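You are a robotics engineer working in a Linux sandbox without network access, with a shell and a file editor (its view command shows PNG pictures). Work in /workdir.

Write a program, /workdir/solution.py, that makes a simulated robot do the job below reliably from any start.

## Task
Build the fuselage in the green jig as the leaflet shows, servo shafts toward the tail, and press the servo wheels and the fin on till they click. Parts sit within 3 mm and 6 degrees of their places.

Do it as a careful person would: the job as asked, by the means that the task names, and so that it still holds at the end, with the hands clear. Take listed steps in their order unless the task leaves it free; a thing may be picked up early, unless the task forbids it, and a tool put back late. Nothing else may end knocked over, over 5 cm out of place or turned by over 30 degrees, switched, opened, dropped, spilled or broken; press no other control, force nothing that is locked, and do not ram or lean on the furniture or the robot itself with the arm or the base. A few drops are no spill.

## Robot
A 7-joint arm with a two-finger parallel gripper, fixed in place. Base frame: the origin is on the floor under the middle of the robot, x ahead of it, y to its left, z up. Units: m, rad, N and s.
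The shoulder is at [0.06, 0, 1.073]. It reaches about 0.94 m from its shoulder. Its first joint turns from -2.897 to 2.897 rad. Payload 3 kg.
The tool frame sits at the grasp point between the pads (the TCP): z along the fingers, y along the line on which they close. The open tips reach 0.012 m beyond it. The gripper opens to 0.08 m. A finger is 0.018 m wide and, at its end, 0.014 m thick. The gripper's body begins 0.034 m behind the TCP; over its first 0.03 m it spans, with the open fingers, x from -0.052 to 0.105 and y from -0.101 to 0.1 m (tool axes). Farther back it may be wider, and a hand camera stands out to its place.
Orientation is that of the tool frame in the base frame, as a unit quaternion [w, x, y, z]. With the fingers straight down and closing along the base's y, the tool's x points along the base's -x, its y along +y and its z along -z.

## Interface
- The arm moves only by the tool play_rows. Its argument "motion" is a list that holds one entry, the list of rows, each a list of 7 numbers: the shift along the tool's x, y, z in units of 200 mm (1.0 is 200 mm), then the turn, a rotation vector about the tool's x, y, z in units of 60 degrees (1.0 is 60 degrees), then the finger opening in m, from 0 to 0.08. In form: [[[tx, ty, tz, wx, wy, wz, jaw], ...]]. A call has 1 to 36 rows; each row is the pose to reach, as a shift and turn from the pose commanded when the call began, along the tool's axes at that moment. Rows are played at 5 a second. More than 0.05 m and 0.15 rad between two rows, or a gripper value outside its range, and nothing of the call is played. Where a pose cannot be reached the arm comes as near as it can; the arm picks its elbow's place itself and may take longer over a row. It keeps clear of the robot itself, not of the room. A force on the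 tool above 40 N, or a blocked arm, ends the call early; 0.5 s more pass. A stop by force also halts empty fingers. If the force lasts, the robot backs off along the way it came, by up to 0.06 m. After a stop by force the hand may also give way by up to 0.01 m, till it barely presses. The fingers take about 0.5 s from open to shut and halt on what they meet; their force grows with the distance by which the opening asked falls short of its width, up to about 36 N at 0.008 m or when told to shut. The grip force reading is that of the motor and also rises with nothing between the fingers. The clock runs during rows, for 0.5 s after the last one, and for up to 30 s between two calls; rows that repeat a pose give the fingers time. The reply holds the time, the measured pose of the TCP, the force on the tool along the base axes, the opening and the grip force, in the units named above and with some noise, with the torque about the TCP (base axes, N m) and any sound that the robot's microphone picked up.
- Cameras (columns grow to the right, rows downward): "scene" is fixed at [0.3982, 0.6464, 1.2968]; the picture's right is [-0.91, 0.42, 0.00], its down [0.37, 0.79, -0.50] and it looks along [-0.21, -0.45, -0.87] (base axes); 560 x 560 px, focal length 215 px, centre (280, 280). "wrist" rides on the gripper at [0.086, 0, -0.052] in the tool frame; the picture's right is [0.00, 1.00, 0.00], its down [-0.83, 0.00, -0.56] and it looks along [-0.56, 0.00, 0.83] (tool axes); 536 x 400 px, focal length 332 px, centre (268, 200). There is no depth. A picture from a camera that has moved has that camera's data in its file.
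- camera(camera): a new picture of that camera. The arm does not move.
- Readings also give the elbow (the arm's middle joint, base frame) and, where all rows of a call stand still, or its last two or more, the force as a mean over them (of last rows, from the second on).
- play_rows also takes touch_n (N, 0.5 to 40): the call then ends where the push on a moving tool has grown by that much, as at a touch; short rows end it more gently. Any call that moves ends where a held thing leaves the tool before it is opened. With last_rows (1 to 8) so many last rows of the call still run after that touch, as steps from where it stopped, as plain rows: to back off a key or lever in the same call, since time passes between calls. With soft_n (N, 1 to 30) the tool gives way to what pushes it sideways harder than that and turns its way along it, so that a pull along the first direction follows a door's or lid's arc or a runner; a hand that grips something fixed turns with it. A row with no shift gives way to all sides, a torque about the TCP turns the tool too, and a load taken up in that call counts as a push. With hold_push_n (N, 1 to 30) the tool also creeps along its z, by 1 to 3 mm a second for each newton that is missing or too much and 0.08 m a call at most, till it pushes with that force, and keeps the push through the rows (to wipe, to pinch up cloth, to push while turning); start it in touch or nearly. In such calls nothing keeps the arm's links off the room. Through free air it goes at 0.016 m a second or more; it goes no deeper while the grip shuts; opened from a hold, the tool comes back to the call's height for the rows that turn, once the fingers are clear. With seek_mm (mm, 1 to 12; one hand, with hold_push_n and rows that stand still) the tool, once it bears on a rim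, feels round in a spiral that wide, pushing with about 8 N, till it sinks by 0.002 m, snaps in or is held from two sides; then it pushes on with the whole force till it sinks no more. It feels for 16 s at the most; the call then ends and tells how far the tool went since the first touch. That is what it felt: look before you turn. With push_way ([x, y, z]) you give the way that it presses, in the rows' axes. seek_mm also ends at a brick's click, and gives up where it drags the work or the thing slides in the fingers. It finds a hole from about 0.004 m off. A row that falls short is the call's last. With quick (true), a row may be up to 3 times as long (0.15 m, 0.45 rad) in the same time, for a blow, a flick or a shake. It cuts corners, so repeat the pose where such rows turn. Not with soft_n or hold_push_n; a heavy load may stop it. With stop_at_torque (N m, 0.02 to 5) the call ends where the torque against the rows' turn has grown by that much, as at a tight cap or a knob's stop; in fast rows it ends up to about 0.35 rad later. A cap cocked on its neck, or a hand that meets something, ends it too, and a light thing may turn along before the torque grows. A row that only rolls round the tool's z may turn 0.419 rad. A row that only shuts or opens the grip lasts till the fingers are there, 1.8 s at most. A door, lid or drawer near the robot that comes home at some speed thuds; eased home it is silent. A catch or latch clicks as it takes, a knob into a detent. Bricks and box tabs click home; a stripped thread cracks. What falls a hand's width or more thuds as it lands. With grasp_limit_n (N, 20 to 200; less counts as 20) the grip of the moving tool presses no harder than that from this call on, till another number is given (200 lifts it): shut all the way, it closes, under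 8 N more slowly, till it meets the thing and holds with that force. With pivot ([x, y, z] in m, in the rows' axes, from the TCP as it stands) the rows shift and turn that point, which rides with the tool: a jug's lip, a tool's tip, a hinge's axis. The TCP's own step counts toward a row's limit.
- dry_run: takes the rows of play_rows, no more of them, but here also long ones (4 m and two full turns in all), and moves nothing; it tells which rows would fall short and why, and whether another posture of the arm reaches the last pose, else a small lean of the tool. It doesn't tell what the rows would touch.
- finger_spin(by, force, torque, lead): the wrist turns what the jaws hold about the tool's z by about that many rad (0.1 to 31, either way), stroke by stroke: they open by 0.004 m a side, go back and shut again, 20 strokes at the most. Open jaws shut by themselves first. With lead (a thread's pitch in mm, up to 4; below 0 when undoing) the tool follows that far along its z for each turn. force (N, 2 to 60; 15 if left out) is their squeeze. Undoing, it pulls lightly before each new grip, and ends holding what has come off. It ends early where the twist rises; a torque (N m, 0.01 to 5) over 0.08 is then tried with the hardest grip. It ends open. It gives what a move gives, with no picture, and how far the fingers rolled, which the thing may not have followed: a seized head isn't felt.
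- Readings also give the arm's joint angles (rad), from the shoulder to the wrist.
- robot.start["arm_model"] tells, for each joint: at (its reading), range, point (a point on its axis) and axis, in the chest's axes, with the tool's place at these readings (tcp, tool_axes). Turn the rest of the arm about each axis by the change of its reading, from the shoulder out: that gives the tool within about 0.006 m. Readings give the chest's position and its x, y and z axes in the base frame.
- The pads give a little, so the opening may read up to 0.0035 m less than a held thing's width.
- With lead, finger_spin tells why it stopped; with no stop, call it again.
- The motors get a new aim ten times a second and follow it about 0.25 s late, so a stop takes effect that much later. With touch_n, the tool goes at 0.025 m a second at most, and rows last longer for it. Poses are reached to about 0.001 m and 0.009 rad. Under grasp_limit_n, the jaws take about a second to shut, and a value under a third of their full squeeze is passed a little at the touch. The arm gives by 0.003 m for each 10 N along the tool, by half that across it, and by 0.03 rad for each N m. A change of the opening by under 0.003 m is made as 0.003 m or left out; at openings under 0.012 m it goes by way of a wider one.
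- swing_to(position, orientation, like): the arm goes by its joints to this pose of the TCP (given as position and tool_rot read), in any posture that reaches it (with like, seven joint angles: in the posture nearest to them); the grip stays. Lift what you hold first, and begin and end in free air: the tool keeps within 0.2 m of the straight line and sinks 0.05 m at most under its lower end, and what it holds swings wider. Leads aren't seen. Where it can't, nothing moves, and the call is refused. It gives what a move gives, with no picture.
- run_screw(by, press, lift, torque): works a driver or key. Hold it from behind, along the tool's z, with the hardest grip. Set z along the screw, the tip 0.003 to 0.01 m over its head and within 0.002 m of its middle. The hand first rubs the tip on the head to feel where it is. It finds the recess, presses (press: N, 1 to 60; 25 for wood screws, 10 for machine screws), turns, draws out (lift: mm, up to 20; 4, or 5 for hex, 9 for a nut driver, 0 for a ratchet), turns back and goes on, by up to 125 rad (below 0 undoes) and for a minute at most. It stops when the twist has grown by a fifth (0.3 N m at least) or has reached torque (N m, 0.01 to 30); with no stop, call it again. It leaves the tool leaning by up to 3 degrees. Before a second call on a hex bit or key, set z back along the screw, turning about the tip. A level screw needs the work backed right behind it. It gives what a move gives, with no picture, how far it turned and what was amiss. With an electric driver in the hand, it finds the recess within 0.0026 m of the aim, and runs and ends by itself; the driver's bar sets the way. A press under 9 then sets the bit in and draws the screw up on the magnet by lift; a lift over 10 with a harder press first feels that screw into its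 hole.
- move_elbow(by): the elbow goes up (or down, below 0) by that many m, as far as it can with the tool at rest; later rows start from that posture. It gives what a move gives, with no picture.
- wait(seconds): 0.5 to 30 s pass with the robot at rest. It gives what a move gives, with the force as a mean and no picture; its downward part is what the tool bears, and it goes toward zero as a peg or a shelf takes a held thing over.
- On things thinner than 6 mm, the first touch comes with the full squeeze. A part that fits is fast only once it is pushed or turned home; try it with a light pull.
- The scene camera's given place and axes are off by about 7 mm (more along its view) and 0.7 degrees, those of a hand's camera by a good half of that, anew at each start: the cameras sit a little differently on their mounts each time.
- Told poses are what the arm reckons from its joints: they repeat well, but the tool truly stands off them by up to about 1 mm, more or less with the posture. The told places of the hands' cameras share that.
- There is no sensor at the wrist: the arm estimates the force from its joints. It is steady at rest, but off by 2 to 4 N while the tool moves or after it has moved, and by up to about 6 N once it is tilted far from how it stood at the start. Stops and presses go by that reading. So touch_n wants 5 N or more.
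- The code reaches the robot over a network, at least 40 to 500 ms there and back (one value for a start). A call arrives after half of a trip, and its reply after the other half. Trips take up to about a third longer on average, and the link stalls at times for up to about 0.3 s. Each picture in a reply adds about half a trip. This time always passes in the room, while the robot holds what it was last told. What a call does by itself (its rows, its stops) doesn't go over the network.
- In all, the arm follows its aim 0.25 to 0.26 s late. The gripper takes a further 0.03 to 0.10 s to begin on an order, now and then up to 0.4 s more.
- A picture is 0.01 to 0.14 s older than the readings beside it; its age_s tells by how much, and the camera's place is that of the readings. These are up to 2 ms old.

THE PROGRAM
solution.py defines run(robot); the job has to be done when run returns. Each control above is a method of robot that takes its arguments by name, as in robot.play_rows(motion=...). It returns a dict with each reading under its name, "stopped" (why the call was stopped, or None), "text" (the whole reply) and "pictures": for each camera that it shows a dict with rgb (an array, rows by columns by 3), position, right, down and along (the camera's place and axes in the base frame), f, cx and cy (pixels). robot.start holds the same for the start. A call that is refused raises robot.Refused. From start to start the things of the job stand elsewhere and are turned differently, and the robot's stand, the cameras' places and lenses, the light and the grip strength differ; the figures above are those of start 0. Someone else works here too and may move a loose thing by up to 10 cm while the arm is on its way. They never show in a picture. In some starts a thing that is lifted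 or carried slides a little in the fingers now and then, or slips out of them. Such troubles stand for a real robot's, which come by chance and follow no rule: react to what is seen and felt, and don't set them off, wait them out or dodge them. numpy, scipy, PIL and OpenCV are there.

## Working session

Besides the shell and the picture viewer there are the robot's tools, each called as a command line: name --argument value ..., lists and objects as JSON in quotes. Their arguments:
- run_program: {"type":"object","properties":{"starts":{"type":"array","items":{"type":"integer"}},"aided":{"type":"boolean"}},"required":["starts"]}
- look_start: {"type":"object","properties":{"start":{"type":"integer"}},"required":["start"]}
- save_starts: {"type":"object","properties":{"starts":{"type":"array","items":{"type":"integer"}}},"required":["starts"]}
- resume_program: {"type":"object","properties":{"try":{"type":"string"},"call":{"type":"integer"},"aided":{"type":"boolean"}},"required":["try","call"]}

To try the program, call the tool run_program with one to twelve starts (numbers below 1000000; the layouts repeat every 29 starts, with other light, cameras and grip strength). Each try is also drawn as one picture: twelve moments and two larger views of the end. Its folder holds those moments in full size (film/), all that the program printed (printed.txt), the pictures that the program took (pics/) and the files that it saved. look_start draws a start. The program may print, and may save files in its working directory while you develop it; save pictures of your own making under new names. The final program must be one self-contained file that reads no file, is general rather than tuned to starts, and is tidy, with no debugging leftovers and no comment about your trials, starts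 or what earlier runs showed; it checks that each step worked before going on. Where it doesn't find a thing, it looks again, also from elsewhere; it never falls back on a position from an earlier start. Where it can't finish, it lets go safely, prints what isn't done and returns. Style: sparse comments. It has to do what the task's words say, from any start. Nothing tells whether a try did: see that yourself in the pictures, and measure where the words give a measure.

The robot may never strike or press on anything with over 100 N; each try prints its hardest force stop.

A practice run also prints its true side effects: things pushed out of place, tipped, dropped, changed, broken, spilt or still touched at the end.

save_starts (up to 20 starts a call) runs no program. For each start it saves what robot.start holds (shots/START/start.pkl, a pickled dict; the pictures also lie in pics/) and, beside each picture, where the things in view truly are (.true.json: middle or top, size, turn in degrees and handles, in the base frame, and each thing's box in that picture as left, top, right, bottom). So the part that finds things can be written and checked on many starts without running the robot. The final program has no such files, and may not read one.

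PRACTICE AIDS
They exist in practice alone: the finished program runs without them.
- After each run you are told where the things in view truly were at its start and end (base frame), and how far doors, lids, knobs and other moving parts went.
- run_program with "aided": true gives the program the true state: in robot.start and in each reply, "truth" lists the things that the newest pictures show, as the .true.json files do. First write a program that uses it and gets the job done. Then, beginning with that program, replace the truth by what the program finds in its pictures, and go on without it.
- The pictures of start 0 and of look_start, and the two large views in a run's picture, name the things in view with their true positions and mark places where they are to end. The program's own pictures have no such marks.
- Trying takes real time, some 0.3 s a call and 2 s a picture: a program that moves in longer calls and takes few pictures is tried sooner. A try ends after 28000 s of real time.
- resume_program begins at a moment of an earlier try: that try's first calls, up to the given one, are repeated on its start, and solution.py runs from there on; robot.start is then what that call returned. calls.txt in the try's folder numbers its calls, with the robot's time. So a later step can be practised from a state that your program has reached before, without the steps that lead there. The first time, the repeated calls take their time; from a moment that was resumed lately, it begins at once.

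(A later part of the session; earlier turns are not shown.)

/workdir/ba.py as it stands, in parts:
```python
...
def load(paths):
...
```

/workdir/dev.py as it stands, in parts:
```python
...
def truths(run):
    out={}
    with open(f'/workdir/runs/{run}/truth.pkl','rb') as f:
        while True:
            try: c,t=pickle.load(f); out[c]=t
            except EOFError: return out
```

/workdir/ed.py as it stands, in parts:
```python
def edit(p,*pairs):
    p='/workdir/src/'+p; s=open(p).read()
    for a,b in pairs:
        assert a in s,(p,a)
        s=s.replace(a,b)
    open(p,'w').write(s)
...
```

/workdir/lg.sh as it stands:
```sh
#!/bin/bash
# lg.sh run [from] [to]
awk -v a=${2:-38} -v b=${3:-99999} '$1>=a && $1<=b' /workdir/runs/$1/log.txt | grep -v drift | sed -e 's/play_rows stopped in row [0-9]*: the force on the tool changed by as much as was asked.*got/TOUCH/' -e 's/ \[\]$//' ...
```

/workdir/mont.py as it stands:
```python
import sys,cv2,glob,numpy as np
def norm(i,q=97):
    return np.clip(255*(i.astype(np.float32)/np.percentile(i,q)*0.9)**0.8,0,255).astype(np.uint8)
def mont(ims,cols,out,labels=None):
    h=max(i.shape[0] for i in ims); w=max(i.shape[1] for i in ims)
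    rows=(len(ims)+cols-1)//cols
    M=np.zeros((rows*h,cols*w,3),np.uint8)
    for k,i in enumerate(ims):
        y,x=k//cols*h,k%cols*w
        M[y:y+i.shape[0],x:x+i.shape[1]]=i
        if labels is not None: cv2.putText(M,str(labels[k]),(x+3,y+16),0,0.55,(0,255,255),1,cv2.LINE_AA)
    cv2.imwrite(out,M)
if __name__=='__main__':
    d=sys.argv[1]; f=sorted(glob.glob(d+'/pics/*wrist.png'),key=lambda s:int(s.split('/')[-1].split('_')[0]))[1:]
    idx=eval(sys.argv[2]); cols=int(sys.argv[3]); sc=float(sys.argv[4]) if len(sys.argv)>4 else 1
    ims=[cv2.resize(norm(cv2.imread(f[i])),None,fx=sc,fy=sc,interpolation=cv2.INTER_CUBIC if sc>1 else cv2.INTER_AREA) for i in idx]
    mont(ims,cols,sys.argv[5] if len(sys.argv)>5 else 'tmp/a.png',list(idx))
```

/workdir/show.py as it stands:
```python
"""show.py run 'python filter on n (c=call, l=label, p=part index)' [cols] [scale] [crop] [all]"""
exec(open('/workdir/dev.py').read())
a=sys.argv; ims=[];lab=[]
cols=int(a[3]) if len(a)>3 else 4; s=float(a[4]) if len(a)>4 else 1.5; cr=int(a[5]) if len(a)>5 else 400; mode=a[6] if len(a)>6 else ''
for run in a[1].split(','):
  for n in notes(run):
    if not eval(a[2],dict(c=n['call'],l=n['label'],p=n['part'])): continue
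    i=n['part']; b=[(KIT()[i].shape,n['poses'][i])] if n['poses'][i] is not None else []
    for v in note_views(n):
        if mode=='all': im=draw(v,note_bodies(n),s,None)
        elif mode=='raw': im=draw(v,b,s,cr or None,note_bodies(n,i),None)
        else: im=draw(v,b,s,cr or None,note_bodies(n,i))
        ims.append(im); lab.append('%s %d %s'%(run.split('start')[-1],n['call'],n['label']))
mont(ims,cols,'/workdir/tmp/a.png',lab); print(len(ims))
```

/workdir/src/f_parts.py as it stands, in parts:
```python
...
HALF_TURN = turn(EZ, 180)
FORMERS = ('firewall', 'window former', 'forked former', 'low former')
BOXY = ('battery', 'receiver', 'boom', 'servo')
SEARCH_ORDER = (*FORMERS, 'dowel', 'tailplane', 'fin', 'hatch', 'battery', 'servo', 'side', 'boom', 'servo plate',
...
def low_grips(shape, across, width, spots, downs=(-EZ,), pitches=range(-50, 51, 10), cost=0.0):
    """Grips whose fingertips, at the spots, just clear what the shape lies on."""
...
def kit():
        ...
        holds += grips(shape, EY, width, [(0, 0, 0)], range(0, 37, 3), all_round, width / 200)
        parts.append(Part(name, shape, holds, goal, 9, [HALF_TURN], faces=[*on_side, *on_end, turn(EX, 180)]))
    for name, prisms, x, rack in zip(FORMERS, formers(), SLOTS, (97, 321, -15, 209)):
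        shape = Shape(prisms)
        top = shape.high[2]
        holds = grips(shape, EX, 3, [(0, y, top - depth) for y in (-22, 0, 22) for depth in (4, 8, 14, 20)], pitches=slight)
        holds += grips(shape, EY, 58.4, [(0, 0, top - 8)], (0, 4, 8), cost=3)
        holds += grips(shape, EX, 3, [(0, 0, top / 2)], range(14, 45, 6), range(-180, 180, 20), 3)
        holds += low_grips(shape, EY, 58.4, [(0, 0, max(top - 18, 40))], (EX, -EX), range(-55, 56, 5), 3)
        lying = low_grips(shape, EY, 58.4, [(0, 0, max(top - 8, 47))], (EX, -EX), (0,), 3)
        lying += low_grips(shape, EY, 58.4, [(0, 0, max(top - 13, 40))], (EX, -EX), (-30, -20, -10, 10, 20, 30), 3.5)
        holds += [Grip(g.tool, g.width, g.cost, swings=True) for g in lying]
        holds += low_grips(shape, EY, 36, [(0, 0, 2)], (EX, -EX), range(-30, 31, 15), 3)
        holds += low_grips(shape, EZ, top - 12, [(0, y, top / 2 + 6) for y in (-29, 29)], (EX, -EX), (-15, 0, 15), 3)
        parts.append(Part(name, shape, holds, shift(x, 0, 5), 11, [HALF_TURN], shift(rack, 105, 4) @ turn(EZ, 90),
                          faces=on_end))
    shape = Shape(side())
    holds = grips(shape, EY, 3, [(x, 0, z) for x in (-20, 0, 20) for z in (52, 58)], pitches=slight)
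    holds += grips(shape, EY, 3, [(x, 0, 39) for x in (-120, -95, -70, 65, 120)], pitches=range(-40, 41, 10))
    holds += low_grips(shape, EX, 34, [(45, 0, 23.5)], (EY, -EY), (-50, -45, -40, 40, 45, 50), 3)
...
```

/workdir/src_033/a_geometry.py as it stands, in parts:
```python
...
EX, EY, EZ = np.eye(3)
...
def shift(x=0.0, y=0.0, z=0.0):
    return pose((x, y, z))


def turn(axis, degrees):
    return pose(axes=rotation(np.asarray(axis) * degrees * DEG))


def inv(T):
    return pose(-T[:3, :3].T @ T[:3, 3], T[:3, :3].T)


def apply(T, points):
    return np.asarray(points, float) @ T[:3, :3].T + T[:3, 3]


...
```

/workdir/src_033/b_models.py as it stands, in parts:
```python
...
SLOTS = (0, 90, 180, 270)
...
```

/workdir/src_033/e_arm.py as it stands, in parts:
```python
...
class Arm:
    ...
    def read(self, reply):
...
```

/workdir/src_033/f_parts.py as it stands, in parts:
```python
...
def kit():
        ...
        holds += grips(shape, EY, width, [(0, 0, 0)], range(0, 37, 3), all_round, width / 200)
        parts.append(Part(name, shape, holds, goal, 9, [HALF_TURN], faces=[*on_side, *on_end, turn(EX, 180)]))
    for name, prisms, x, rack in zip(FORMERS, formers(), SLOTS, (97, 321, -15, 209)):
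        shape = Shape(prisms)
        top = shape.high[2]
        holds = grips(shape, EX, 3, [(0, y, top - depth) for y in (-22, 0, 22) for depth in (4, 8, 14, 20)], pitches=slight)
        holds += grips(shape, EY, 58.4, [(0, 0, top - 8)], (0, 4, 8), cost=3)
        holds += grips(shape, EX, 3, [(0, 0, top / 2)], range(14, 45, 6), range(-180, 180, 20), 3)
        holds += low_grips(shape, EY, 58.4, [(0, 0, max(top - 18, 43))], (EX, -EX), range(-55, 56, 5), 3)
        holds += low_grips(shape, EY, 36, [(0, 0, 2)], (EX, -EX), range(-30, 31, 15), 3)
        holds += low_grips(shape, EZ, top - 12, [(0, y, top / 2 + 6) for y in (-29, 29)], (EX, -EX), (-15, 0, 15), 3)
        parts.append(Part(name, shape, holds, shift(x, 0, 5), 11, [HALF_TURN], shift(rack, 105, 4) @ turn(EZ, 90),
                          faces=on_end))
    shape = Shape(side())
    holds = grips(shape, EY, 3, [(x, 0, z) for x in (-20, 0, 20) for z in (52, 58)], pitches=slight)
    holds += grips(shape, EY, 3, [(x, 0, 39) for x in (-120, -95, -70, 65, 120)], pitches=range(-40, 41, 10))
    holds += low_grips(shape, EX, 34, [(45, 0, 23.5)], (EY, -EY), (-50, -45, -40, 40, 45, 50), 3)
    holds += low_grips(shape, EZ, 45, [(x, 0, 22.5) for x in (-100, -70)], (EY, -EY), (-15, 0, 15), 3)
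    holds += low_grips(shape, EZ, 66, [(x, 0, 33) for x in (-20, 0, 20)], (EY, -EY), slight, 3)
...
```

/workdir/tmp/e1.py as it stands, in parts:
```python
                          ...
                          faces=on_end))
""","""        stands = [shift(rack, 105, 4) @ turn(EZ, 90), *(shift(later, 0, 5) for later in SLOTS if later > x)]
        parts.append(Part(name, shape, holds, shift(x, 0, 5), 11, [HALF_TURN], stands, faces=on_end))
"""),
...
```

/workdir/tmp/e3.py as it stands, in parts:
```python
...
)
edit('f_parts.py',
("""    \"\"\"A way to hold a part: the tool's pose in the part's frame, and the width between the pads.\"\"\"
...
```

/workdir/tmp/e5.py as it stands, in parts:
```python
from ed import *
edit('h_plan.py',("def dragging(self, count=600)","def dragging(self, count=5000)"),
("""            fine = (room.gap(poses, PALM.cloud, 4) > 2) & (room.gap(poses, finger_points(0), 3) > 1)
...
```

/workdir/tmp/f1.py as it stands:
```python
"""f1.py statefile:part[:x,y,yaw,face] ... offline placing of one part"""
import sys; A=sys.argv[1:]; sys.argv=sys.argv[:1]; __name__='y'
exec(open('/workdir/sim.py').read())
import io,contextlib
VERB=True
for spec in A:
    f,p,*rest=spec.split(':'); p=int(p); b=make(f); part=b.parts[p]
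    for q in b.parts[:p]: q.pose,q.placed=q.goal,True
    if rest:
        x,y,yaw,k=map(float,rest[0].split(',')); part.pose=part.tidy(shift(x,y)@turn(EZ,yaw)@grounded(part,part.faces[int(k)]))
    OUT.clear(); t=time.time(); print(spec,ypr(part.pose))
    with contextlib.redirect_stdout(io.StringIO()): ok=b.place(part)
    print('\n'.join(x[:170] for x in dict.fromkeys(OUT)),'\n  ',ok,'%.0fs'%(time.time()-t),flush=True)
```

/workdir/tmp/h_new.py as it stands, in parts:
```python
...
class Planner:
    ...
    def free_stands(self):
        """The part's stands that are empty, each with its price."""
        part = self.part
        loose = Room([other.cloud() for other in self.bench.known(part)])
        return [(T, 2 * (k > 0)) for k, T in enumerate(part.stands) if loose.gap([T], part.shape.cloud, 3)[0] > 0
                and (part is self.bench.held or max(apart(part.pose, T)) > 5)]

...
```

resume_program --try "033_start136" --call 266 --aided true

```text
start 136: the program ran to its end; ended at 956 s after 228 calls; force stops 1, the hardest at 40 N; side effects: none; picture: runs/034_start136/film.png
truly, at the start (base frame, m): forked former middle [0.186, 0.747, 0.781], turned 45.0 degrees; firewall middle [0.265, 0.668, 0.772], turned 45.0 degrees; low former middle [0.344, 0.589, 0.768], turned 45.0 degrees; window former middle [0.423, 0.51, 0.781], turned 45.0 degrees; nose hatch middle [0.596, 0.445, 0.754], turned -155.0 degrees; wing dowel middle [0.327, 0.288, 0.759], turned 45.0 degrees; wing dowel middle [0.355, 0.316, 0.759], turned 45.0 degrees; fuselage side middle [0.074, 0.441, 0.779], turned -40.0 degrees; fuselage side middle [0.097, 0.472, 0.779], turned -45.0 degrees; tail boom middle [0.256, 0.563, 0.773], turned -52.0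 degrees; tailplane middle [0.281, 0.242, 0.754], turned 45.0 degrees; micro servo middle [0.562, 0.337, 0.76], turned 133.0 degrees; micro servo middle [0.568, 0.267, 0.76], turned 68.0 degrees; small battery middle [0.502, 0.233, 0.76], turned -39.0 degrees; receiver middle [0.387, 0.086, 0.761], turned 17.0 degrees; servo plate middle [0.317, 0.165, 0.752], turned 15.0 degrees
truly, at the end (base frame, m): firewall middle [0.278, 0.382, 0.741], turned 71.0 degrees; low former middle [0.344, 0.589, 0.768], turned 45.0 degrees; window former middle [0.423, 0.51, 0.781], turned 45.0 degrees; nose hatch middle [0.596, 0.445, 0.754], turned -155.0 degrees; wing dowel middle [0.327, 0.288, 0.759], turned 45.0 degrees; wing dowel middle [0.355, 0.316, 0.759], turned 45.0 degrees; fuselage side middle [0.074, 0.441, 0.779], turned -40.0 degrees; fuselage side middle [0.097, 0.472, 0.779], turned -45.0 degrees; tail boom middle [0.03, 0.684, 0.754], turned -135.0 degrees; tailplane middle [0.281, 0.242, 0.754], turned 45.0 degrees; micro servo middle [0.562, 0.337, 0.76], turned 133.0 degrees; micro servo middle [0.568, 0.267, 0.76], turned 68.0 degrees; small battery middle [0.155, 0.631, 0.775], turned -45.0 degrees; servo plate middle [0.317, 0.165, 0.752], turned 15.0 degrees; tail fin middle [0.631, 0.317, 0.785], turned -45.0 degrees; fuselage leaflet middle [0.482, 0.739, 0.873], turned -52.0 degrees
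Setback: the firewall slipped out of the fingers
Setback: the firewall slipped out of the fingers
Setback: the firewall slipped out of the fingers
Setback: the firewall slipped out of the fingers
Setback: the firewall slipped out of the fingers
Setback: the firewall slipped out of the fingers
Setback: the firewall slipped out of the fingers
RESULT ['firewall', 'window former', 'forked former', 'low former', 'side', 'side', 'boom', 'servo plate', 'servo', 'servo', 'servo wheel', 'servo wheel', 'dowel', 'dowel', 'hatch', 'tailplane', 'fin']
```

```bash
cd /workdir && W=190 ./lg.sh 034_start136 | head -70; python3 show.py 034_start136 "l=='sight'" 4 1 0
```

```text
267 ===== 2 firewall clock 527.60 cpu 2.63 real 382.86
276 find firewall (552.5 302.0 1.6|-81.3 89.7 -21.2) .52 .88 .87 2
276 plan firewall (0 0 5.0|0 0 0) (-11.1 0 47.0|180.0 -90.0 0) 58.40 72.40 72.40 False None 5.08 5.50
281 pre-grasp .54 .74 [-.1 -.1 .3|-.3 .5 -.6]
283 !! play_rows TOUCH 
283 down True True 12.04 [-.7, -1.4, -.1] [.6 .1 -.7|-.3 -.1 -.2]
286 gripped 57.40 58.40 [-.4, -1.3, -.8] [.6 .2 0|-.3 0 .2]
292 !! play_rows the held thing left the tool 
292 swung .56 (362.6 0 54.4|180.0 -22.0 180.0) False [-.9, .1, .4] .00
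293 TROUBLE the firewall slipped out of the fingers 
295 ===== 2 firewall clock 588.10 cpu 5.32 real 441.94
302 find firewall (393.4 2.8 17.6|-155.0 89.8 1.0) .51 .91 .88 2
309 find firewall (393.5 3.0 17.6|-168.2 89.7 -12.7) .47 .87 .82 2
309 plan firewall (0 0 5.0|0 0 0) (-11.1 0 47.0|180.0 -90.0 0) 58.40 72.40 72.40 False None 4.64 5.05
314 pre-grasp .48 .81 [.7 -.1 .2|-.4 -1.4 0]
316 !! play_rows TOUCH 
316 down True True 27.96 [-.9, .1, 1.6] [.2 0 -1.1|-.3 -.2 .1]
319 gripped 57.40 58.40 [-1.8, -.5, 0] [0 -.1 -.1|0 .1 .1]
325 !! play_rows the held thing left the tool 
325 swung .58 (516.8 0 54.4|0 -22.2 180.0) False [-2.3, .2, .2] .00
326 TROUBLE the firewall slipped out of the fingers 
328 ===== 2 firewall clock 644.60 cpu 8.98 real 500.33
335 find firewall (494.9 -6.2 18.2|-2.8 -78.4 -167.3) .53 .79 .84 2
341 find firewall (495.0 -6.5 18.1|-3.0 -78.3 -166.9) .55 .82 .88 2
341 plan firewall (0 0 5.0|0 0 0) (12.5 0 48.8|180.0 80.0 0) 58.40 72.40 72.40 False None 5.05 5.46
346 pre-grasp .44 .74 [-.4 -.1 -.1|.2 .7 .7]
348 down False False 20.62 [.3, -.8, .3] [.2 .5 -.1|0 0 0]
350 gripped 57.40 58.40 [.4, -.9, .1] [.3 .5 -.1|0 0 0]
356 !! play_rows the held thing left the tool 
356 swung .76 (360.7 0 56.5|0 32.0 180.0) False [-.1, -.7, 0] .00
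357 TROUBLE the firewall slipped out of the fingers 
359 ===== 2 firewall clock 694.70 cpu 12.38 real 545.39
370 find firewall (397.1 -6.2 17.6|22.7 -89.7 -12.0) .51 .88 .86 2
377 find firewall (397.0 -6.0 17.5|15.0 -89.8 -4.1) .47 .86 .81 2
377 plan firewall (0 0 5.0|0 0 0) (-11.1 0 47.0|180.0 -90.0 0) 58.40 72.40 72.40 False None 4.64 5.05
383 pre-grasp .46 .80 [.3 -.2 .5|-.3 -.6 .3]
385 !! play_rows TOUCH 
385 down True True 27.99 [-.1, -1.0, 1.0] [0 -.2 -.6|0 0 .3]
388 gripped 57.40 58.40 [-1.0, -.6, -.3] [.2 -.1 .7|.1 0 -.3]
394 !! play_rows the held thing left the tool 
394 swung 1.00 (275.0 -81.3 46.0|-90.0 -40.0 180.0) False [-.4, .4, -.1] .00
395 TROUBLE the firewall slipped out of the fingers 
397 ===== 2 firewall clock 777.40 cpu 16.16 real 598.98
406 find firewall (274.3 -73.8 1.6|112.3 -89.6 -1.4) .53 .89 .89 2
413 find firewall (274.4 -73.3 1.5|70.4 -90.0 39.8) .51 .83 .84 2
413 aside firewall (623.8 196.2 1.5|120.0 90.0 0) (-13.0 0 7.6|0 75.0 0) 36 50.00 50.00 False None 5.33 13.32
420 pre-grasp .61 .78 [.5 -.3 -.5|-.1 -1.0 .2]
422 !! play_rows TOUCH 
422 down True True 14.45 [.3, 1.5, 1.3] [-.3 0 -.1|-.1 .1 -.1]
425 gripped 34.50 36 [-.2, 1.6, -.3] [0 .2 .5|.1 0 -.1]
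428 !! play_rows the held thing left the tool 
429 TROUBLE the firewall slipped out of the fingers 
431 ===== 2 firewall clock 833.50 cpu 25.16 real 641.72
442 find firewall (286.9 -61.9 1.6|129.7 89.8 -149.0) .51 .83 .84 2
442 plan firewall (0 0 5.0|0 0 0) (12.5 0 48.8|180.0 80.0 0) 58.40 72.40 72.40 False None 5.57 5.98
449 pre-grasp .48 .83 [.1 -.7 -.5|-.3 -.4 1.3]
451 !! play_rows TOUCH 
451 down True True 13.24 [.4, .9, 1.3] [-1.2 .1 -.8|0 0 .1]
454 gripped 57.10 58.40 [.9, .8, .3] [-.1 -.5 .2|0 0 .1]
460 !! play_rows the held thing left the tool 
460 swung 1.25 (275.0 -93.1 36.6|90.0 32.0 180.0) False [-.2, .3, -1.6] 4.30
461 TROUBLE the firewall slipped out of the fingers 
463 ===== 2 firewall clock 891.50 cpu 28.14 real 681.15
475 find firewall (275.8 -52.6 1.6|-90.9 -89.8 -179.0) .53 .88 .88 2
475 plan firewall (0 0 5.0|0 0 0) (-11.1 0 47.0|180.0 -90.0 0) 58.40 72.40 72.40 False None 4.92 5.34
480 pre-grasp .53 .80 [-.7 .2 0|.1 .8 -.2]
482 !! play_rows TOUCH 
482 down True True 12.20 [-1.5, -.8, -.4] [.3 .2 -.3|0 .1 -.2]
485 gripped 57.40 58.40 [-.7, -.2, -1.1] [-.1 .2 .2|.1 .1 -.2]
492 !! play_rows the held thing left the tool Traceback (most recent call last):
  File "/workdir/show.py", line 14, in <module>
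    mont(ims,cols,'/workdir/tmp/a.png',lab); print(len(ims))
    ~~~~^^^^^^^^^^^^^^^^^^^^^^^^^^^^^^^^^^^
  File "/workdir/mont.py", line 5, in mont
    h=max(i.shape[0] for i in ims); w=max(i.shape[1] for i in ims)
ValueError: max() iterable argument is empty
```

```bash
cd /workdir && grep -E "^(29[0-3]|32[3-6]|35[4-7]|39[2-5]|45[89]|46[01]) " runs/034_start136/calls.txt; python3 - <<'EOF'
exec(open('/workdir/dev.py').read())
T=truths('034_start136')
st=pickle.load(open('runs/033_start136/state0266.pkl','rb')); J=st['bench']['jig']
for c in sorted(T):
    for t in T[c]:
        if t['name']=='firewall' and c<330: print(c, apply(inv(J),np.array(t['centre'])*1000).round(1), {k:v for k,v in t.items() if k not in('name','centre','box')})
EOF
ls runs/034_start136 runs/034_start136/film
```

```text
290 574.9 s play_rows
291 576.7 s play_rows
292 583.6 s play_rows
293 585.2 s play_rows
323 632.3 s play_rows
324 634.1 s play_rows
325 640.1 s play_rows
326 641.7 s play_rows
354 686.1 s play_rows
355 687.9 s play_rows
356 690.2 s play_rows
357 691.8 s play_rows
392 764.9 s play_rows
393 766.7 s play_rows
394 772.9 s play_rows
395 774.5 s play_rows
458 883.1 s play_rows
459 884.9 s play_rows
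460 887.0 s play_rows
461 888.6 s play_rows
267 [5.668e+02 2.786e+02 5.000e-01] {'size': [0.003, 0.078, 0.055], 'yaw': 78.0, 'tilt': 90, 'foot_top_z': [0.74, 0.743]}
268 [5.668e+02 2.786e+02 5.000e-01] {'size': [0.003, 0.078, 0.055], 'yaw': 78.0, 'tilt': 90, 'foot_top_z': [0.74, 0.743]}
269 [5.668e+02 2.786e+02 5.000e-01] {'size': [0.003, 0.078, 0.055], 'yaw': 78.0, 'tilt': 90, 'foot_top_z': [0.74, 0.743]}
270 [5.668e+02 2.786e+02 5.000e-01] {'size': [0.003, 0.078, 0.055], 'yaw': 78.0, 'tilt': 90, 'foot_top_z': [0.74, 0.743]}
271 [5.668e+02 2.786e+02 5.000e-01] {'size': [0.003, 0.078, 0.055], 'yaw': 78.0, 'tilt': 90, 'foot_top_z': [0.74, 0.743]}
272 [5.668e+02 2.786e+02 5.000e-01] {'size': [0.003, 0.078, 0.055], 'yaw': 78.0, 'tilt': 90, 'foot_top_z': [0.74, 0.743]}
273 [5.668e+02 2.786e+02 5.000e-01] {'size': [0.003, 0.078, 0.055], 'yaw': 78.0, 'tilt': 90, 'foot_top_z': [0.74, 0.743]}
274 [5.668e+02 2.786e+02 5.000e-01] {'size': [0.003, 0.078, 0.055], 'yaw': 78.0, 'tilt': 90, 'foot_top_z': [0.74, 0.743]}
275 [5.668e+02 2.786e+02 5.000e-01] {'size': [0.003, 0.078, 0.055], 'yaw': 78.0, 'tilt': 90, 'foot_top_z': [0.74, 0.743]}
276 [5.668e+02 2.786e+02 5.000e-01] {'size': [0.003, 0.078, 0.055], 'yaw': 78.0, 'tilt': 90, 'foot_top_z': [0.74, 0.743]}
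277 [5.668e+02 2.786e+02 5.000e-01] {'size': [0.003, 0.078, 0.055], 'yaw': 78.0, 'tilt': 90, 'foot_top_z': [0.74, 0.743]}
278 [5.668e+02 2.786e+02 5.000e-01] {'size': [0.003, 0.078, 0.055], 'yaw': 78.0, 'tilt': 90, 'foot_top_z': [0.74, 0.743]}
279 [5.668e+02 2.786e+02 5.000e-01] {'size': [0.003, 0.078, 0.055], 'yaw': 78.0, 'tilt': 90, 'foot_top_z': [0.74, 0.743]}
280 [5.668e+02 2.786e+02 5.000e-01] {'size': [0.003, 0.078, 0.055], 'yaw': 78.0, 'tilt': 90, 'foot_top_z': [0.74, 0.743]}
281 [5.668e+02 2.786e+02 5.000e-01] {'size': [0.003, 0.078, 0.055], 'yaw': 78.0, 'tilt': 90, 'foot_top_z': [0.74, 0.743]}
282 [5.668e+02 2.786e+02 5.000e-01] {'size': [0.003, 0.078, 0.055], 'yaw': 78.0, 'tilt': 90, 'foot_top_z': [0.74, 0.743]}
283 [5.668e+02 2.786e+02 5.000e-01] {'size': [0.003, 0.078, 0.055], 'yaw': 78.0, 'tilt': 90, 'foot_top_z': [0.74, 0.743]}
284 [5.668e+02 2.786e+02 5.000e-01] {'size': [0.003, 0.078, 0.055], 'yaw': 78.0, 'tilt': 90, 'foot_top_z': [0.74, 0.743]}
285 [566.8 278.6   1.5] {'size': [0.003, 0.078, 0.055], 'yaw': 4.0, 'tilt': 90, 'foot_top_z': [0.74, 0.743]}
286 [566.8 278.6   1.5] {'size': [0.003, 0.078, 0.055], 'yaw': 3.0, 'tilt': 90, 'foot_top_z': [0.74, 0.743]}
287 [567.5 277.9  25.5] {'size': [0.003, 0.078, 0.055], 'yaw': 5.0, 'tilt': 90, 'foot_top_z': [0.765, 0.768]}
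288 [567.5 277.9  25.5] {'size': [0.003, 0.078, 0.055], 'yaw': 4.0, 'tilt': 90, 'foot_top_z': [0.765, 0.768]}
289 [419.   62.9  76.5] {'size': [0.003, 0.078, 0.055], 'yaw': -45.0, 'tilt': 68, 'foot_top_z': [0.805, 0.829]}
290 [369.5   0.7  66.5] {'size': [0.003, 0.078, 0.055], 'yaw': -45.0, 'tilt': 68, 'foot_top_z': [0.795, 0.819]}
291 [369.4   0.8  36.5] {'size': [0.003, 0.078, 0.055], 'yaw': -45.0, 'tilt': 67, 'foot_top_z': [0.765, 0.789]}
292 [368.7  -8.4  16.5] {'size': [0.003, 0.078, 0.055], 'yaw': 25.0, 'tilt': 90, 'foot_top_z': [0.756, 0.759]}
293 [368.7  -8.4  16.5] {'size': [0.003, 0.078, 0.055], 'yaw': 25.0, 'tilt': 90, 'foot_top_z': [0.756, 0.759]}
294 [368.7  -8.4  16.5] {'size': [0.003, 0.078, 0.055], 'yaw': 25.0, 'tilt': 90, 'foot_top_z': [0.756, 0.759]}
295 [368.7  -8.4  16.5] {'size': [0.003, 0.078, 0.055], 'yaw': 25.0, 'tilt': 90, 'foot_top_z': [0.756, 0.759]}
296 [368.7  -8.4  16.5] {'size': [0.003, 0.078, 0.055], 'yaw': 25.0, 'tilt': 90, 'foot_top_z': [0.756, 0.759]}
297 [368.7  -8.4  16.5] {'size': [0.003, 0.078, 0.055], 'yaw': 25.0, 'tilt': 90, 'foot_top_z': [0.756, 0.759]}
298 [368.7  -8.4  16.5] {'size': [0.003, 0.078, 0.055], 'yaw': 25.0, 'tilt': 90, 'foot_top_z': [0.756, 0.759]}
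299 [368.7  -8.4  16.5] {'size': [0.003, 0.078, 0.055], 'yaw': 25.0, 'tilt': 90, 'foot_top_z': [0.756, 0.759]}
300 [368.7  -8.4  16.5] {'size': [0.003, 0.078, 0.055], 'yaw': 25.0, 'tilt': 90, 'foot_top_z': [0.756, 0.759]}
301 [368.7  -8.4  16.5] {'size': [0.003, 0.078, 0.055], 'yaw': 25.0, 'tilt': 90, 'foot_top_z': [0.756, 0.759]}
302 [368.7  -8.4  16.5] {'size': [0.003, 0.078, 0.055], 'yaw': 25.0, 'tilt': 90, 'foot_top_z': [0.756, 0.759]}
303 [368.7  -8.4  16.5] {'size': [0.003, 0.078, 0.055], 'yaw': 25.0, 'tilt': 90, 'foot_top_z': [0.756, 0.759]}
304 [368.7  -8.4  16.5] {'size': [0.003, 0.078, 0.055], 'yaw': 25.0, 'tilt': 90, 'foot_top_z': [0.756, 0.759]}
305 [368.7  -8.4  16.5] {'size': [0.003, 0.078, 0.055], 'yaw': 25.0, 'tilt': 90, 'foot_top_z': [0.756, 0.759]}
306 [368.7  -8.4  16.5] {'size': [0.003, 0.078, 0.055], 'yaw': 25.0, 'tilt': 90, 'foot_top_z': [0.756, 0.759]}
307 [368.7  -8.4  16.5] {'size': [0.003, 0.078, 0.055], 'yaw': 25.0, 'tilt': 90, 'foot_top_z': [0.756, 0.759]}
308 [368.7  -8.4  16.5] {'size': [0.003, 0.078, 0.055], 'yaw': 25.0, 'tilt': 90, 'foot_top_z': [0.756, 0.759]}
309 [368.7  -8.4  16.5] {'size': [0.003, 0.078, 0.055], 'yaw': 25.0, 'tilt': 90, 'foot_top_z': [0.756, 0.759]}
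310 [368.7  -8.4  16.5] {'size': [0.003, 0.078, 0.055], 'yaw': 25.0, 'tilt': 90, 'foot_top_z': [0.756, 0.759]}
311 [368.7  -8.4  16.5] {'size': [0.003, 0.078, 0.055], 'yaw': 25.0, 'tilt': 90, 'foot_top_z': [0.756, 0.759]}
312 [368.7  -8.4  16.5] {'size': [0.003, 0.078, 0.055], 'yaw': 25.0, 'tilt': 90, 'foot_top_z': [0.756, 0.759]}
313 [368.7  -8.4  16.5] {'size': [0.003, 0.078, 0.055], 'yaw': 25.0, 'tilt': 90, 'foot_top_z': [0.756, 0.759]}
314 [368.7  -8.4  16.5] {'size': [0.003, 0.078, 0.055], 'yaw': 25.0, 'tilt': 90, 'foot_top_z': [0.756, 0.759]}
315 [368.7  -8.4  16.5] {'size': [0.003, 0.078, 0.055], 'yaw': 25.0, 'tilt': 90, 'foot_top_z': [0.756, 0.759]}
316 [368.7  -8.4  16.5] {'size': [0.003, 0.078, 0.055], 'yaw': 25.0, 'tilt': 90, 'foot_top_z': [0.756, 0.759]}
317 [368.7  -8.4  16.5] {'size': [0.003, 0.078, 0.055], 'yaw': 25.0, 'tilt': 90, 'foot_top_z': [0.756, 0.759]}
318 [367.3  -8.4  17.5] {'size': [0.003, 0.078, 0.055], 'yaw': -166.0, 'tilt': 90, 'foot_top_z': [0.756, 0.759]}
319 [367.3  -8.4  17.5] {'size': [0.003, 0.078, 0.055], 'yaw': -166.0, 'tilt': 90, 'foot_top_z': [0.756, 0.759]}
320 [368.   -9.1  41.5] {'size': [0.003, 0.078, 0.055], 'yaw': 151.0, 'tilt': 90, 'foot_top_z': [0.781, 0.784]}
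321 [368.   -9.1  41.5] {'size': [0.003, 0.078, 0.055], 'yaw': -169.0, 'tilt': 90, 'foot_top_z': [0.781, 0.784]}
322 [486.8   7.8  69.4] {'size': [0.003, 0.078, 0.055], 'yaw': 93.0, 'tilt': 74, 'foot_top_z': [0.8, 0.819]}
323 [511.6  -0.   66.4] {'size': [0.003, 0.078, 0.055], 'yaw': 136.0, 'tilt': 68, 'foot_top_z': [0.795, 0.819]}
324 [511.6  -0.   36.4] {'size': [0.003, 0.078, 0.055], 'yaw': 136.0, 'tilt': 68, 'foot_top_z': [0.765, 0.789]}
325 [521.4  -1.4  12.4] {'size': [0.003, 0.078, 0.055], 'yaw': -45.0, 'tilt': 103, 'foot_top_z': [0.744, 0.762]}
326 [521.4  -1.4  12.4] {'size': [0.003, 0.078, 0.055], 'yaw': -45.0, 'tilt': 103, 'foot_top_z': [0.744, 0.762]}
327 [521.4  -1.4  12.4] {'size': [0.003, 0.078, 0.055], 'yaw': -45.0, 'tilt': 103, 'foot_top_z': [0.744, 0.762]}
328 [521.4  -1.4  12.4] {'size': [0.003, 0.078, 0.055], 'yaw': -45.0, 'tilt': 103, 'foot_top_z': [0.744, 0.762]}
329 [521.4  -1.4  12.4] {'size': [0.003, 0.078, 0.055], 'yaw': -45.0, 'tilt': 103, 'foot_top_z': [0.744, 0.762]}
runs/034_start136:
calls.txt
film
film.png
log.txt
notes.pkl
pics
printed.txt
solution.py
state0267.pkl
state0295.pkl
state0328.pkl
state0359.pkl
state0397.pkl
state0431.pkl
state0463.pkl
truth.pkl

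runs/034_start136/film:
00_0s.png
01_22s.png
02_76s.png
03_109s.png
04_147s.png
05_199s.png
06_284s.png
07_359s.png
08_473s.png
09_601s.png
10_825s.png
11_956s.png
```

```bash
cd /workdir && cp src_033/{f_parts,g_bench,h_plan,i_build}.py src/ && for e in e1 e2 e4 e5; do PYTHONPATH=. python3 tmp/$e.py; done; cat > tmp/e6.py <<'EOF'
from ed import *
edit('f_parts.py',
("""        holds += low_grips(shape, EY, 58.4, [(0, 0, max(top - 18, 43))], (EX, -EX), range(-55, 56, 5), 3)
        holds += low_grips(shape, EY, 36, [(0, 0, 2)], (EX, -EX), range(-30, 31, 15), 3)
""","""        holds += low_grips(shape, EY, 58.4, [(0, 0, max(top - 18, 40))], (EX, -EX), range(-55, 56, 5), 3)
        holds += low_grips(shape, EY, 58.4, [(0, 0, 47.5)], (EX, -EX), (0,), 3)
        holds += low_grips(shape, EY, 36, [(0, 0, 2)], (EX, -EX), (0,), 3.5)
"""),
("""        stands = [shift(rack, 105, 4) @ turn(EZ, 90), *(shift(later, 0, 5) for later in SLOTS if later > x)]
""","""        stands = [shift(rack, 105, 4) @ turn(EZ, 90)]
        stands += [shift(later, 0, 5) for later in SLOTS[2:]] if name == 'window former' else AGAINST_CRADLE
"""),
("""BOXY = (""","""AGAINST_CRADLE = [shift(410, 0, 16) @ flip @ shift(-29) @ turn(EY, 34) @ shift(-1.5) for flip in (np.eye(4), HALF_TURN)]
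BOXY = ("""))
edit('h_plan.py',("[(T, 2 * (k > 0)) for k, T","[(T, 1.5 * (k > 0)) for k, T"))
EOF
PYTHONPATH=. python3 tmp/e6.py; export OMP_NUM_THREADS=1 PYTHONWARNINGS=ignore; (timeout 500 python3 tmp/f1.py runs/033_start136/state0266.pkl:2 runs/033_start137/state0250.pkl:3 runs/033_start140/state0294.pkl:2 runs/033_start142/state0277.pkl:2 runs/033_start142/state0828.pkl:9 > tmp/o1.txt 2>&1 & timeout 500 python3 tmp/f1.py lay/3.pkl:2:-100,30,20,0 lay/3.pkl:3:150,150,70,1 lay/3.pkl:5:400,100,170,1 lay/8.pkl:4:100,50,90,1 > tmp/o2.txt 2>&1; wait); head -c 4000 tmp/o1.txt; head -c 4000 tmp/o2.txt
```

```text
runs/033_start136/state0266.pkl:2 (551.2 303.8 1.5 | -60.0 90.0 0.0)
   aside firewall (440.2 -0.0 16.8|180.0 34.0 0.0) (-14.5 0.0 35.6|0.0 -70.0 180.0) 58.40 72.40 72.40 False None 6.06 15.77
   plan firewall (0.0 0.0 5.0|0.0 0.0 0.0) (1.4 0.0 50.8|0.0 20.0 180.0) 58.40 72.40 72.40 False None 4.20 5.00 
   True 7s
runs/033_start137/state0250.pkl:3 (-113.8 -202.5 1.5 | 60.0 90.0 0.0)
   aside window former (-142.5 -188.8 1.5|30.0 90.0 0.0) (-11.1 0.0 47.5|180.0 -90.0 0.0) 58.40 72.40 72.40 False None 4.58 17.81
   plan window former (90.0 0.0 5.0|0.0 0.0 0.0) (13.9 0.0 59.1|0.0 45.0 180.0) 58.40 72.40 72.40 False None 7.88 10.63 
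   True 13s
runs/033_start140/state0294.pkl:2 (337.5 -110.0 1.5 | 0.0 -90.0 0.0)
   aside firewall (295.0 -137.5 1.5|90.0 90.0 0.0) (-11.1 -29.0 33.5|90.0 0.0 90.0) 43.00 57.00 57.00 False None 5.16 23.97
   aside firewall (440.2 -0.0 16.8|180.0 34.0 0.0) (-14.1 0.0 39.5|180.0 55.0 180.0) 58.40 72.40 72.40 False None 6.35 15.33
   plan firewall (0.0 0.0 5.0|0.0 0.0 0.0) (1.4 0.0 50.8|0.0 20.0 180.0) 58.40 72.40 72.40 False None 4.20 5.00 
   True 14s
runs/033_start142/state0277.pkl:2 (-71.2 38.8 1.5 | 30.0 -90.0 0.0)
   drag firewall (-90.9 -4.6 15.0|-51.9 0.0 180.0) (-48.2 58.0 1.5|30.0 -90.0 0.0) 21.60 [0.0 0.0 0.0|0.0 0.0 0.0] [0.0, 0.0, 0.0]
   aside firewall (440.2 -0.0 16.8|180.0 34.0 0.0) (-11.1 0.0 47.5|180.0 -90.0 0.0) 58.40 72.40 72.40 False None 4.66 15.77
   plan firewall (0.0 0.0 5.0|0.0 0.0 0.0) (1.4 0.0 50.8|0.0 20.0 180.0) 58.40 72.40 72.40 False None 4.20 5.00 
   True 13s
runs/033_start142/state0828.pkl:9 (514.3 275.3 1.9 | -28.4 -0.0 0.1)
   drag servo plate (508.9 248.0 17.1|-87.8 23.0 180.0) (560.3 236.7 1.9|-28.4 -0.0 0.1) 9.64 [0.0 0.0 0.0|-0.0 0.0 -0.0] [0.0, 0.0, 0.0]
   plan servo plate (225.0 0.0 60.5|0.0 0.0 0.0) (0.0 -4.4 13.5|90.0 20.0 180.0) 52 66.00 74.00 False None 3.18 3.77 
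   True 9s
lay/3.pkl:2:-100,30,20,0 (-125.8 20.6 1.5 | 20.0 90.0 0.0)
   aside boom (25.0 175.0 8.0|0.0 0.0 0.0) (20.0 0.0 10.0|0.0 0.0 180.0) 10 24.00 24.00 False None 1.01 5.33
   aside firewall (440.2 -0.0 16.8|180.0 34.0 0.0) (-14.5 0.0 35.6|0.0 -70.0 180.0) 58.40 72.40 72.40 False None 6.06 15.69
   plan firewall (0.0 0.0 5.0|0.0 0.0 0.0) (1.4 0.0 50.8|0.0 20.0 180.0) 58.40 72.40 72.40 False None 4.20 5.00 
   True 16s
lay/3.pkl:3:150,150,70,1 (162.8 185.2 1.5 | 70.0 -90.0 0.0)
   aside boom (-80.0 -50.0 8.0|-90.0 0.0 0.0) (20.0 0.0 10.0|180.0 0.0 180.0) 10 24.00 24.00 False None 1.00 4.74
   aside window former (562.5 238.8 1.5|150.0 -90.0 0.0) (12.1 0.0 2.0|0.0 -90.0 0.0) 36 58.00 50.00 False [0.0, 16.0, 0.0] 7.14 26.48
   aside window former (576.2 282.5 1.5|120.0 -90.0 0.0) (11.1 0.0 47.5|0.0 -90.0 0.0) 58.40 72.40 72.40 False None 4.41 21.13
   aside window former (270.0 0.0 5.0|0.0 0.0 0.0) (-14.0 0.0 55.2|0.0 -60.0 180.0) 58.40 72.40 72.40 False None 6.14 13.47
   plan window former (90.0 0.0 5.0|0.0 0.0 0.0) (0.0 22.0 61.0|-90.0 0.0 180.0) 3 17.00 17.00 False None 0.66 0.72 
   True 43s
lay/3.pkl:5:400,100,170,1 (375.9 104.3 1.5 | -10.0 90.0 0.0)
   aside boom (70.0 175.0 8.0|180.0 0.0 0.0) (50.0 0.0 10.0|180.0 0.0 180.0) 10 24.00 24.00 False None 1.43 4.92
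   aside hatch (-95.0 -125.0 5.0|-30.0 0.0 0.0) (0.0 0.0 18.0|0.0 0.0 180.0) 36 50.00 50.00 False None 0.30 2.68
   drag low former (397.0 118.4 15.0|75.6 0.0 180.0) (404.1 114.5 1.5|-10.0 90.0 0.0) 21.75 [-0.0 0.0 0.0|-0.0 0.0 -0.0] [0.0, 0.0, 0.0]
   aside low former (379.8 0.0 16.8|0.0 34.0 0.0) (-14.5 0.0 35.6|0.0 -70.0 180.0) 58.40 72.40 72.40 False None 6.08 16.55
   plan low former (270.0 0.0 5.0|0.0 0.0 0.0) (-2.7 0.0 48.5|0.0 -20.0 180.0) 58.40 67.40 72.40 False None 5.40 5.73 
   True 29s
lay/8.pkl:4:100,50,90,1 (100.0 87.5 1.5 | 90.0 -90.0 0.0)
   TROUBLE the forked former cannot be gripped 
   aside low former (379.8 0.0 16.8|0.0 34.0 0.0) (-2.7 0.0 48.5|180.0 20.0 180.0) 58.40 72.40 67.40 False None 4.65 14.64
   aside boom (-80.0 -35.0 8.0|-90.0 0.0 0.0) (68.4 0.0 9.4|0.0 20.0 180.0) 10 24.00 24.00 False None 1.63 7.07
   aside forked former (327.5 -91.2 1.5|30.0 -90.0 0.0) (13.3 -10.4 11.2|14.4 -72.5 -15.0) 58.00 64.00 72.00 True None 5.34 21.86
   aside forked former (440.2 -0.0 16.8|180.0 34.0 0.0) (-11.1 0.0 47.5|180.0 -90.0 0.0) 58.40 72.40 72.40 False None 4.46 12.94
   plan forked former (180.0 0.0 5.0|0.0 0.0 0.0) (0.0 -22.0 71.0|-90.0 0.0 180.0) 3 45.00 17.00 False None 2.31 2.31 
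   True 150s
```

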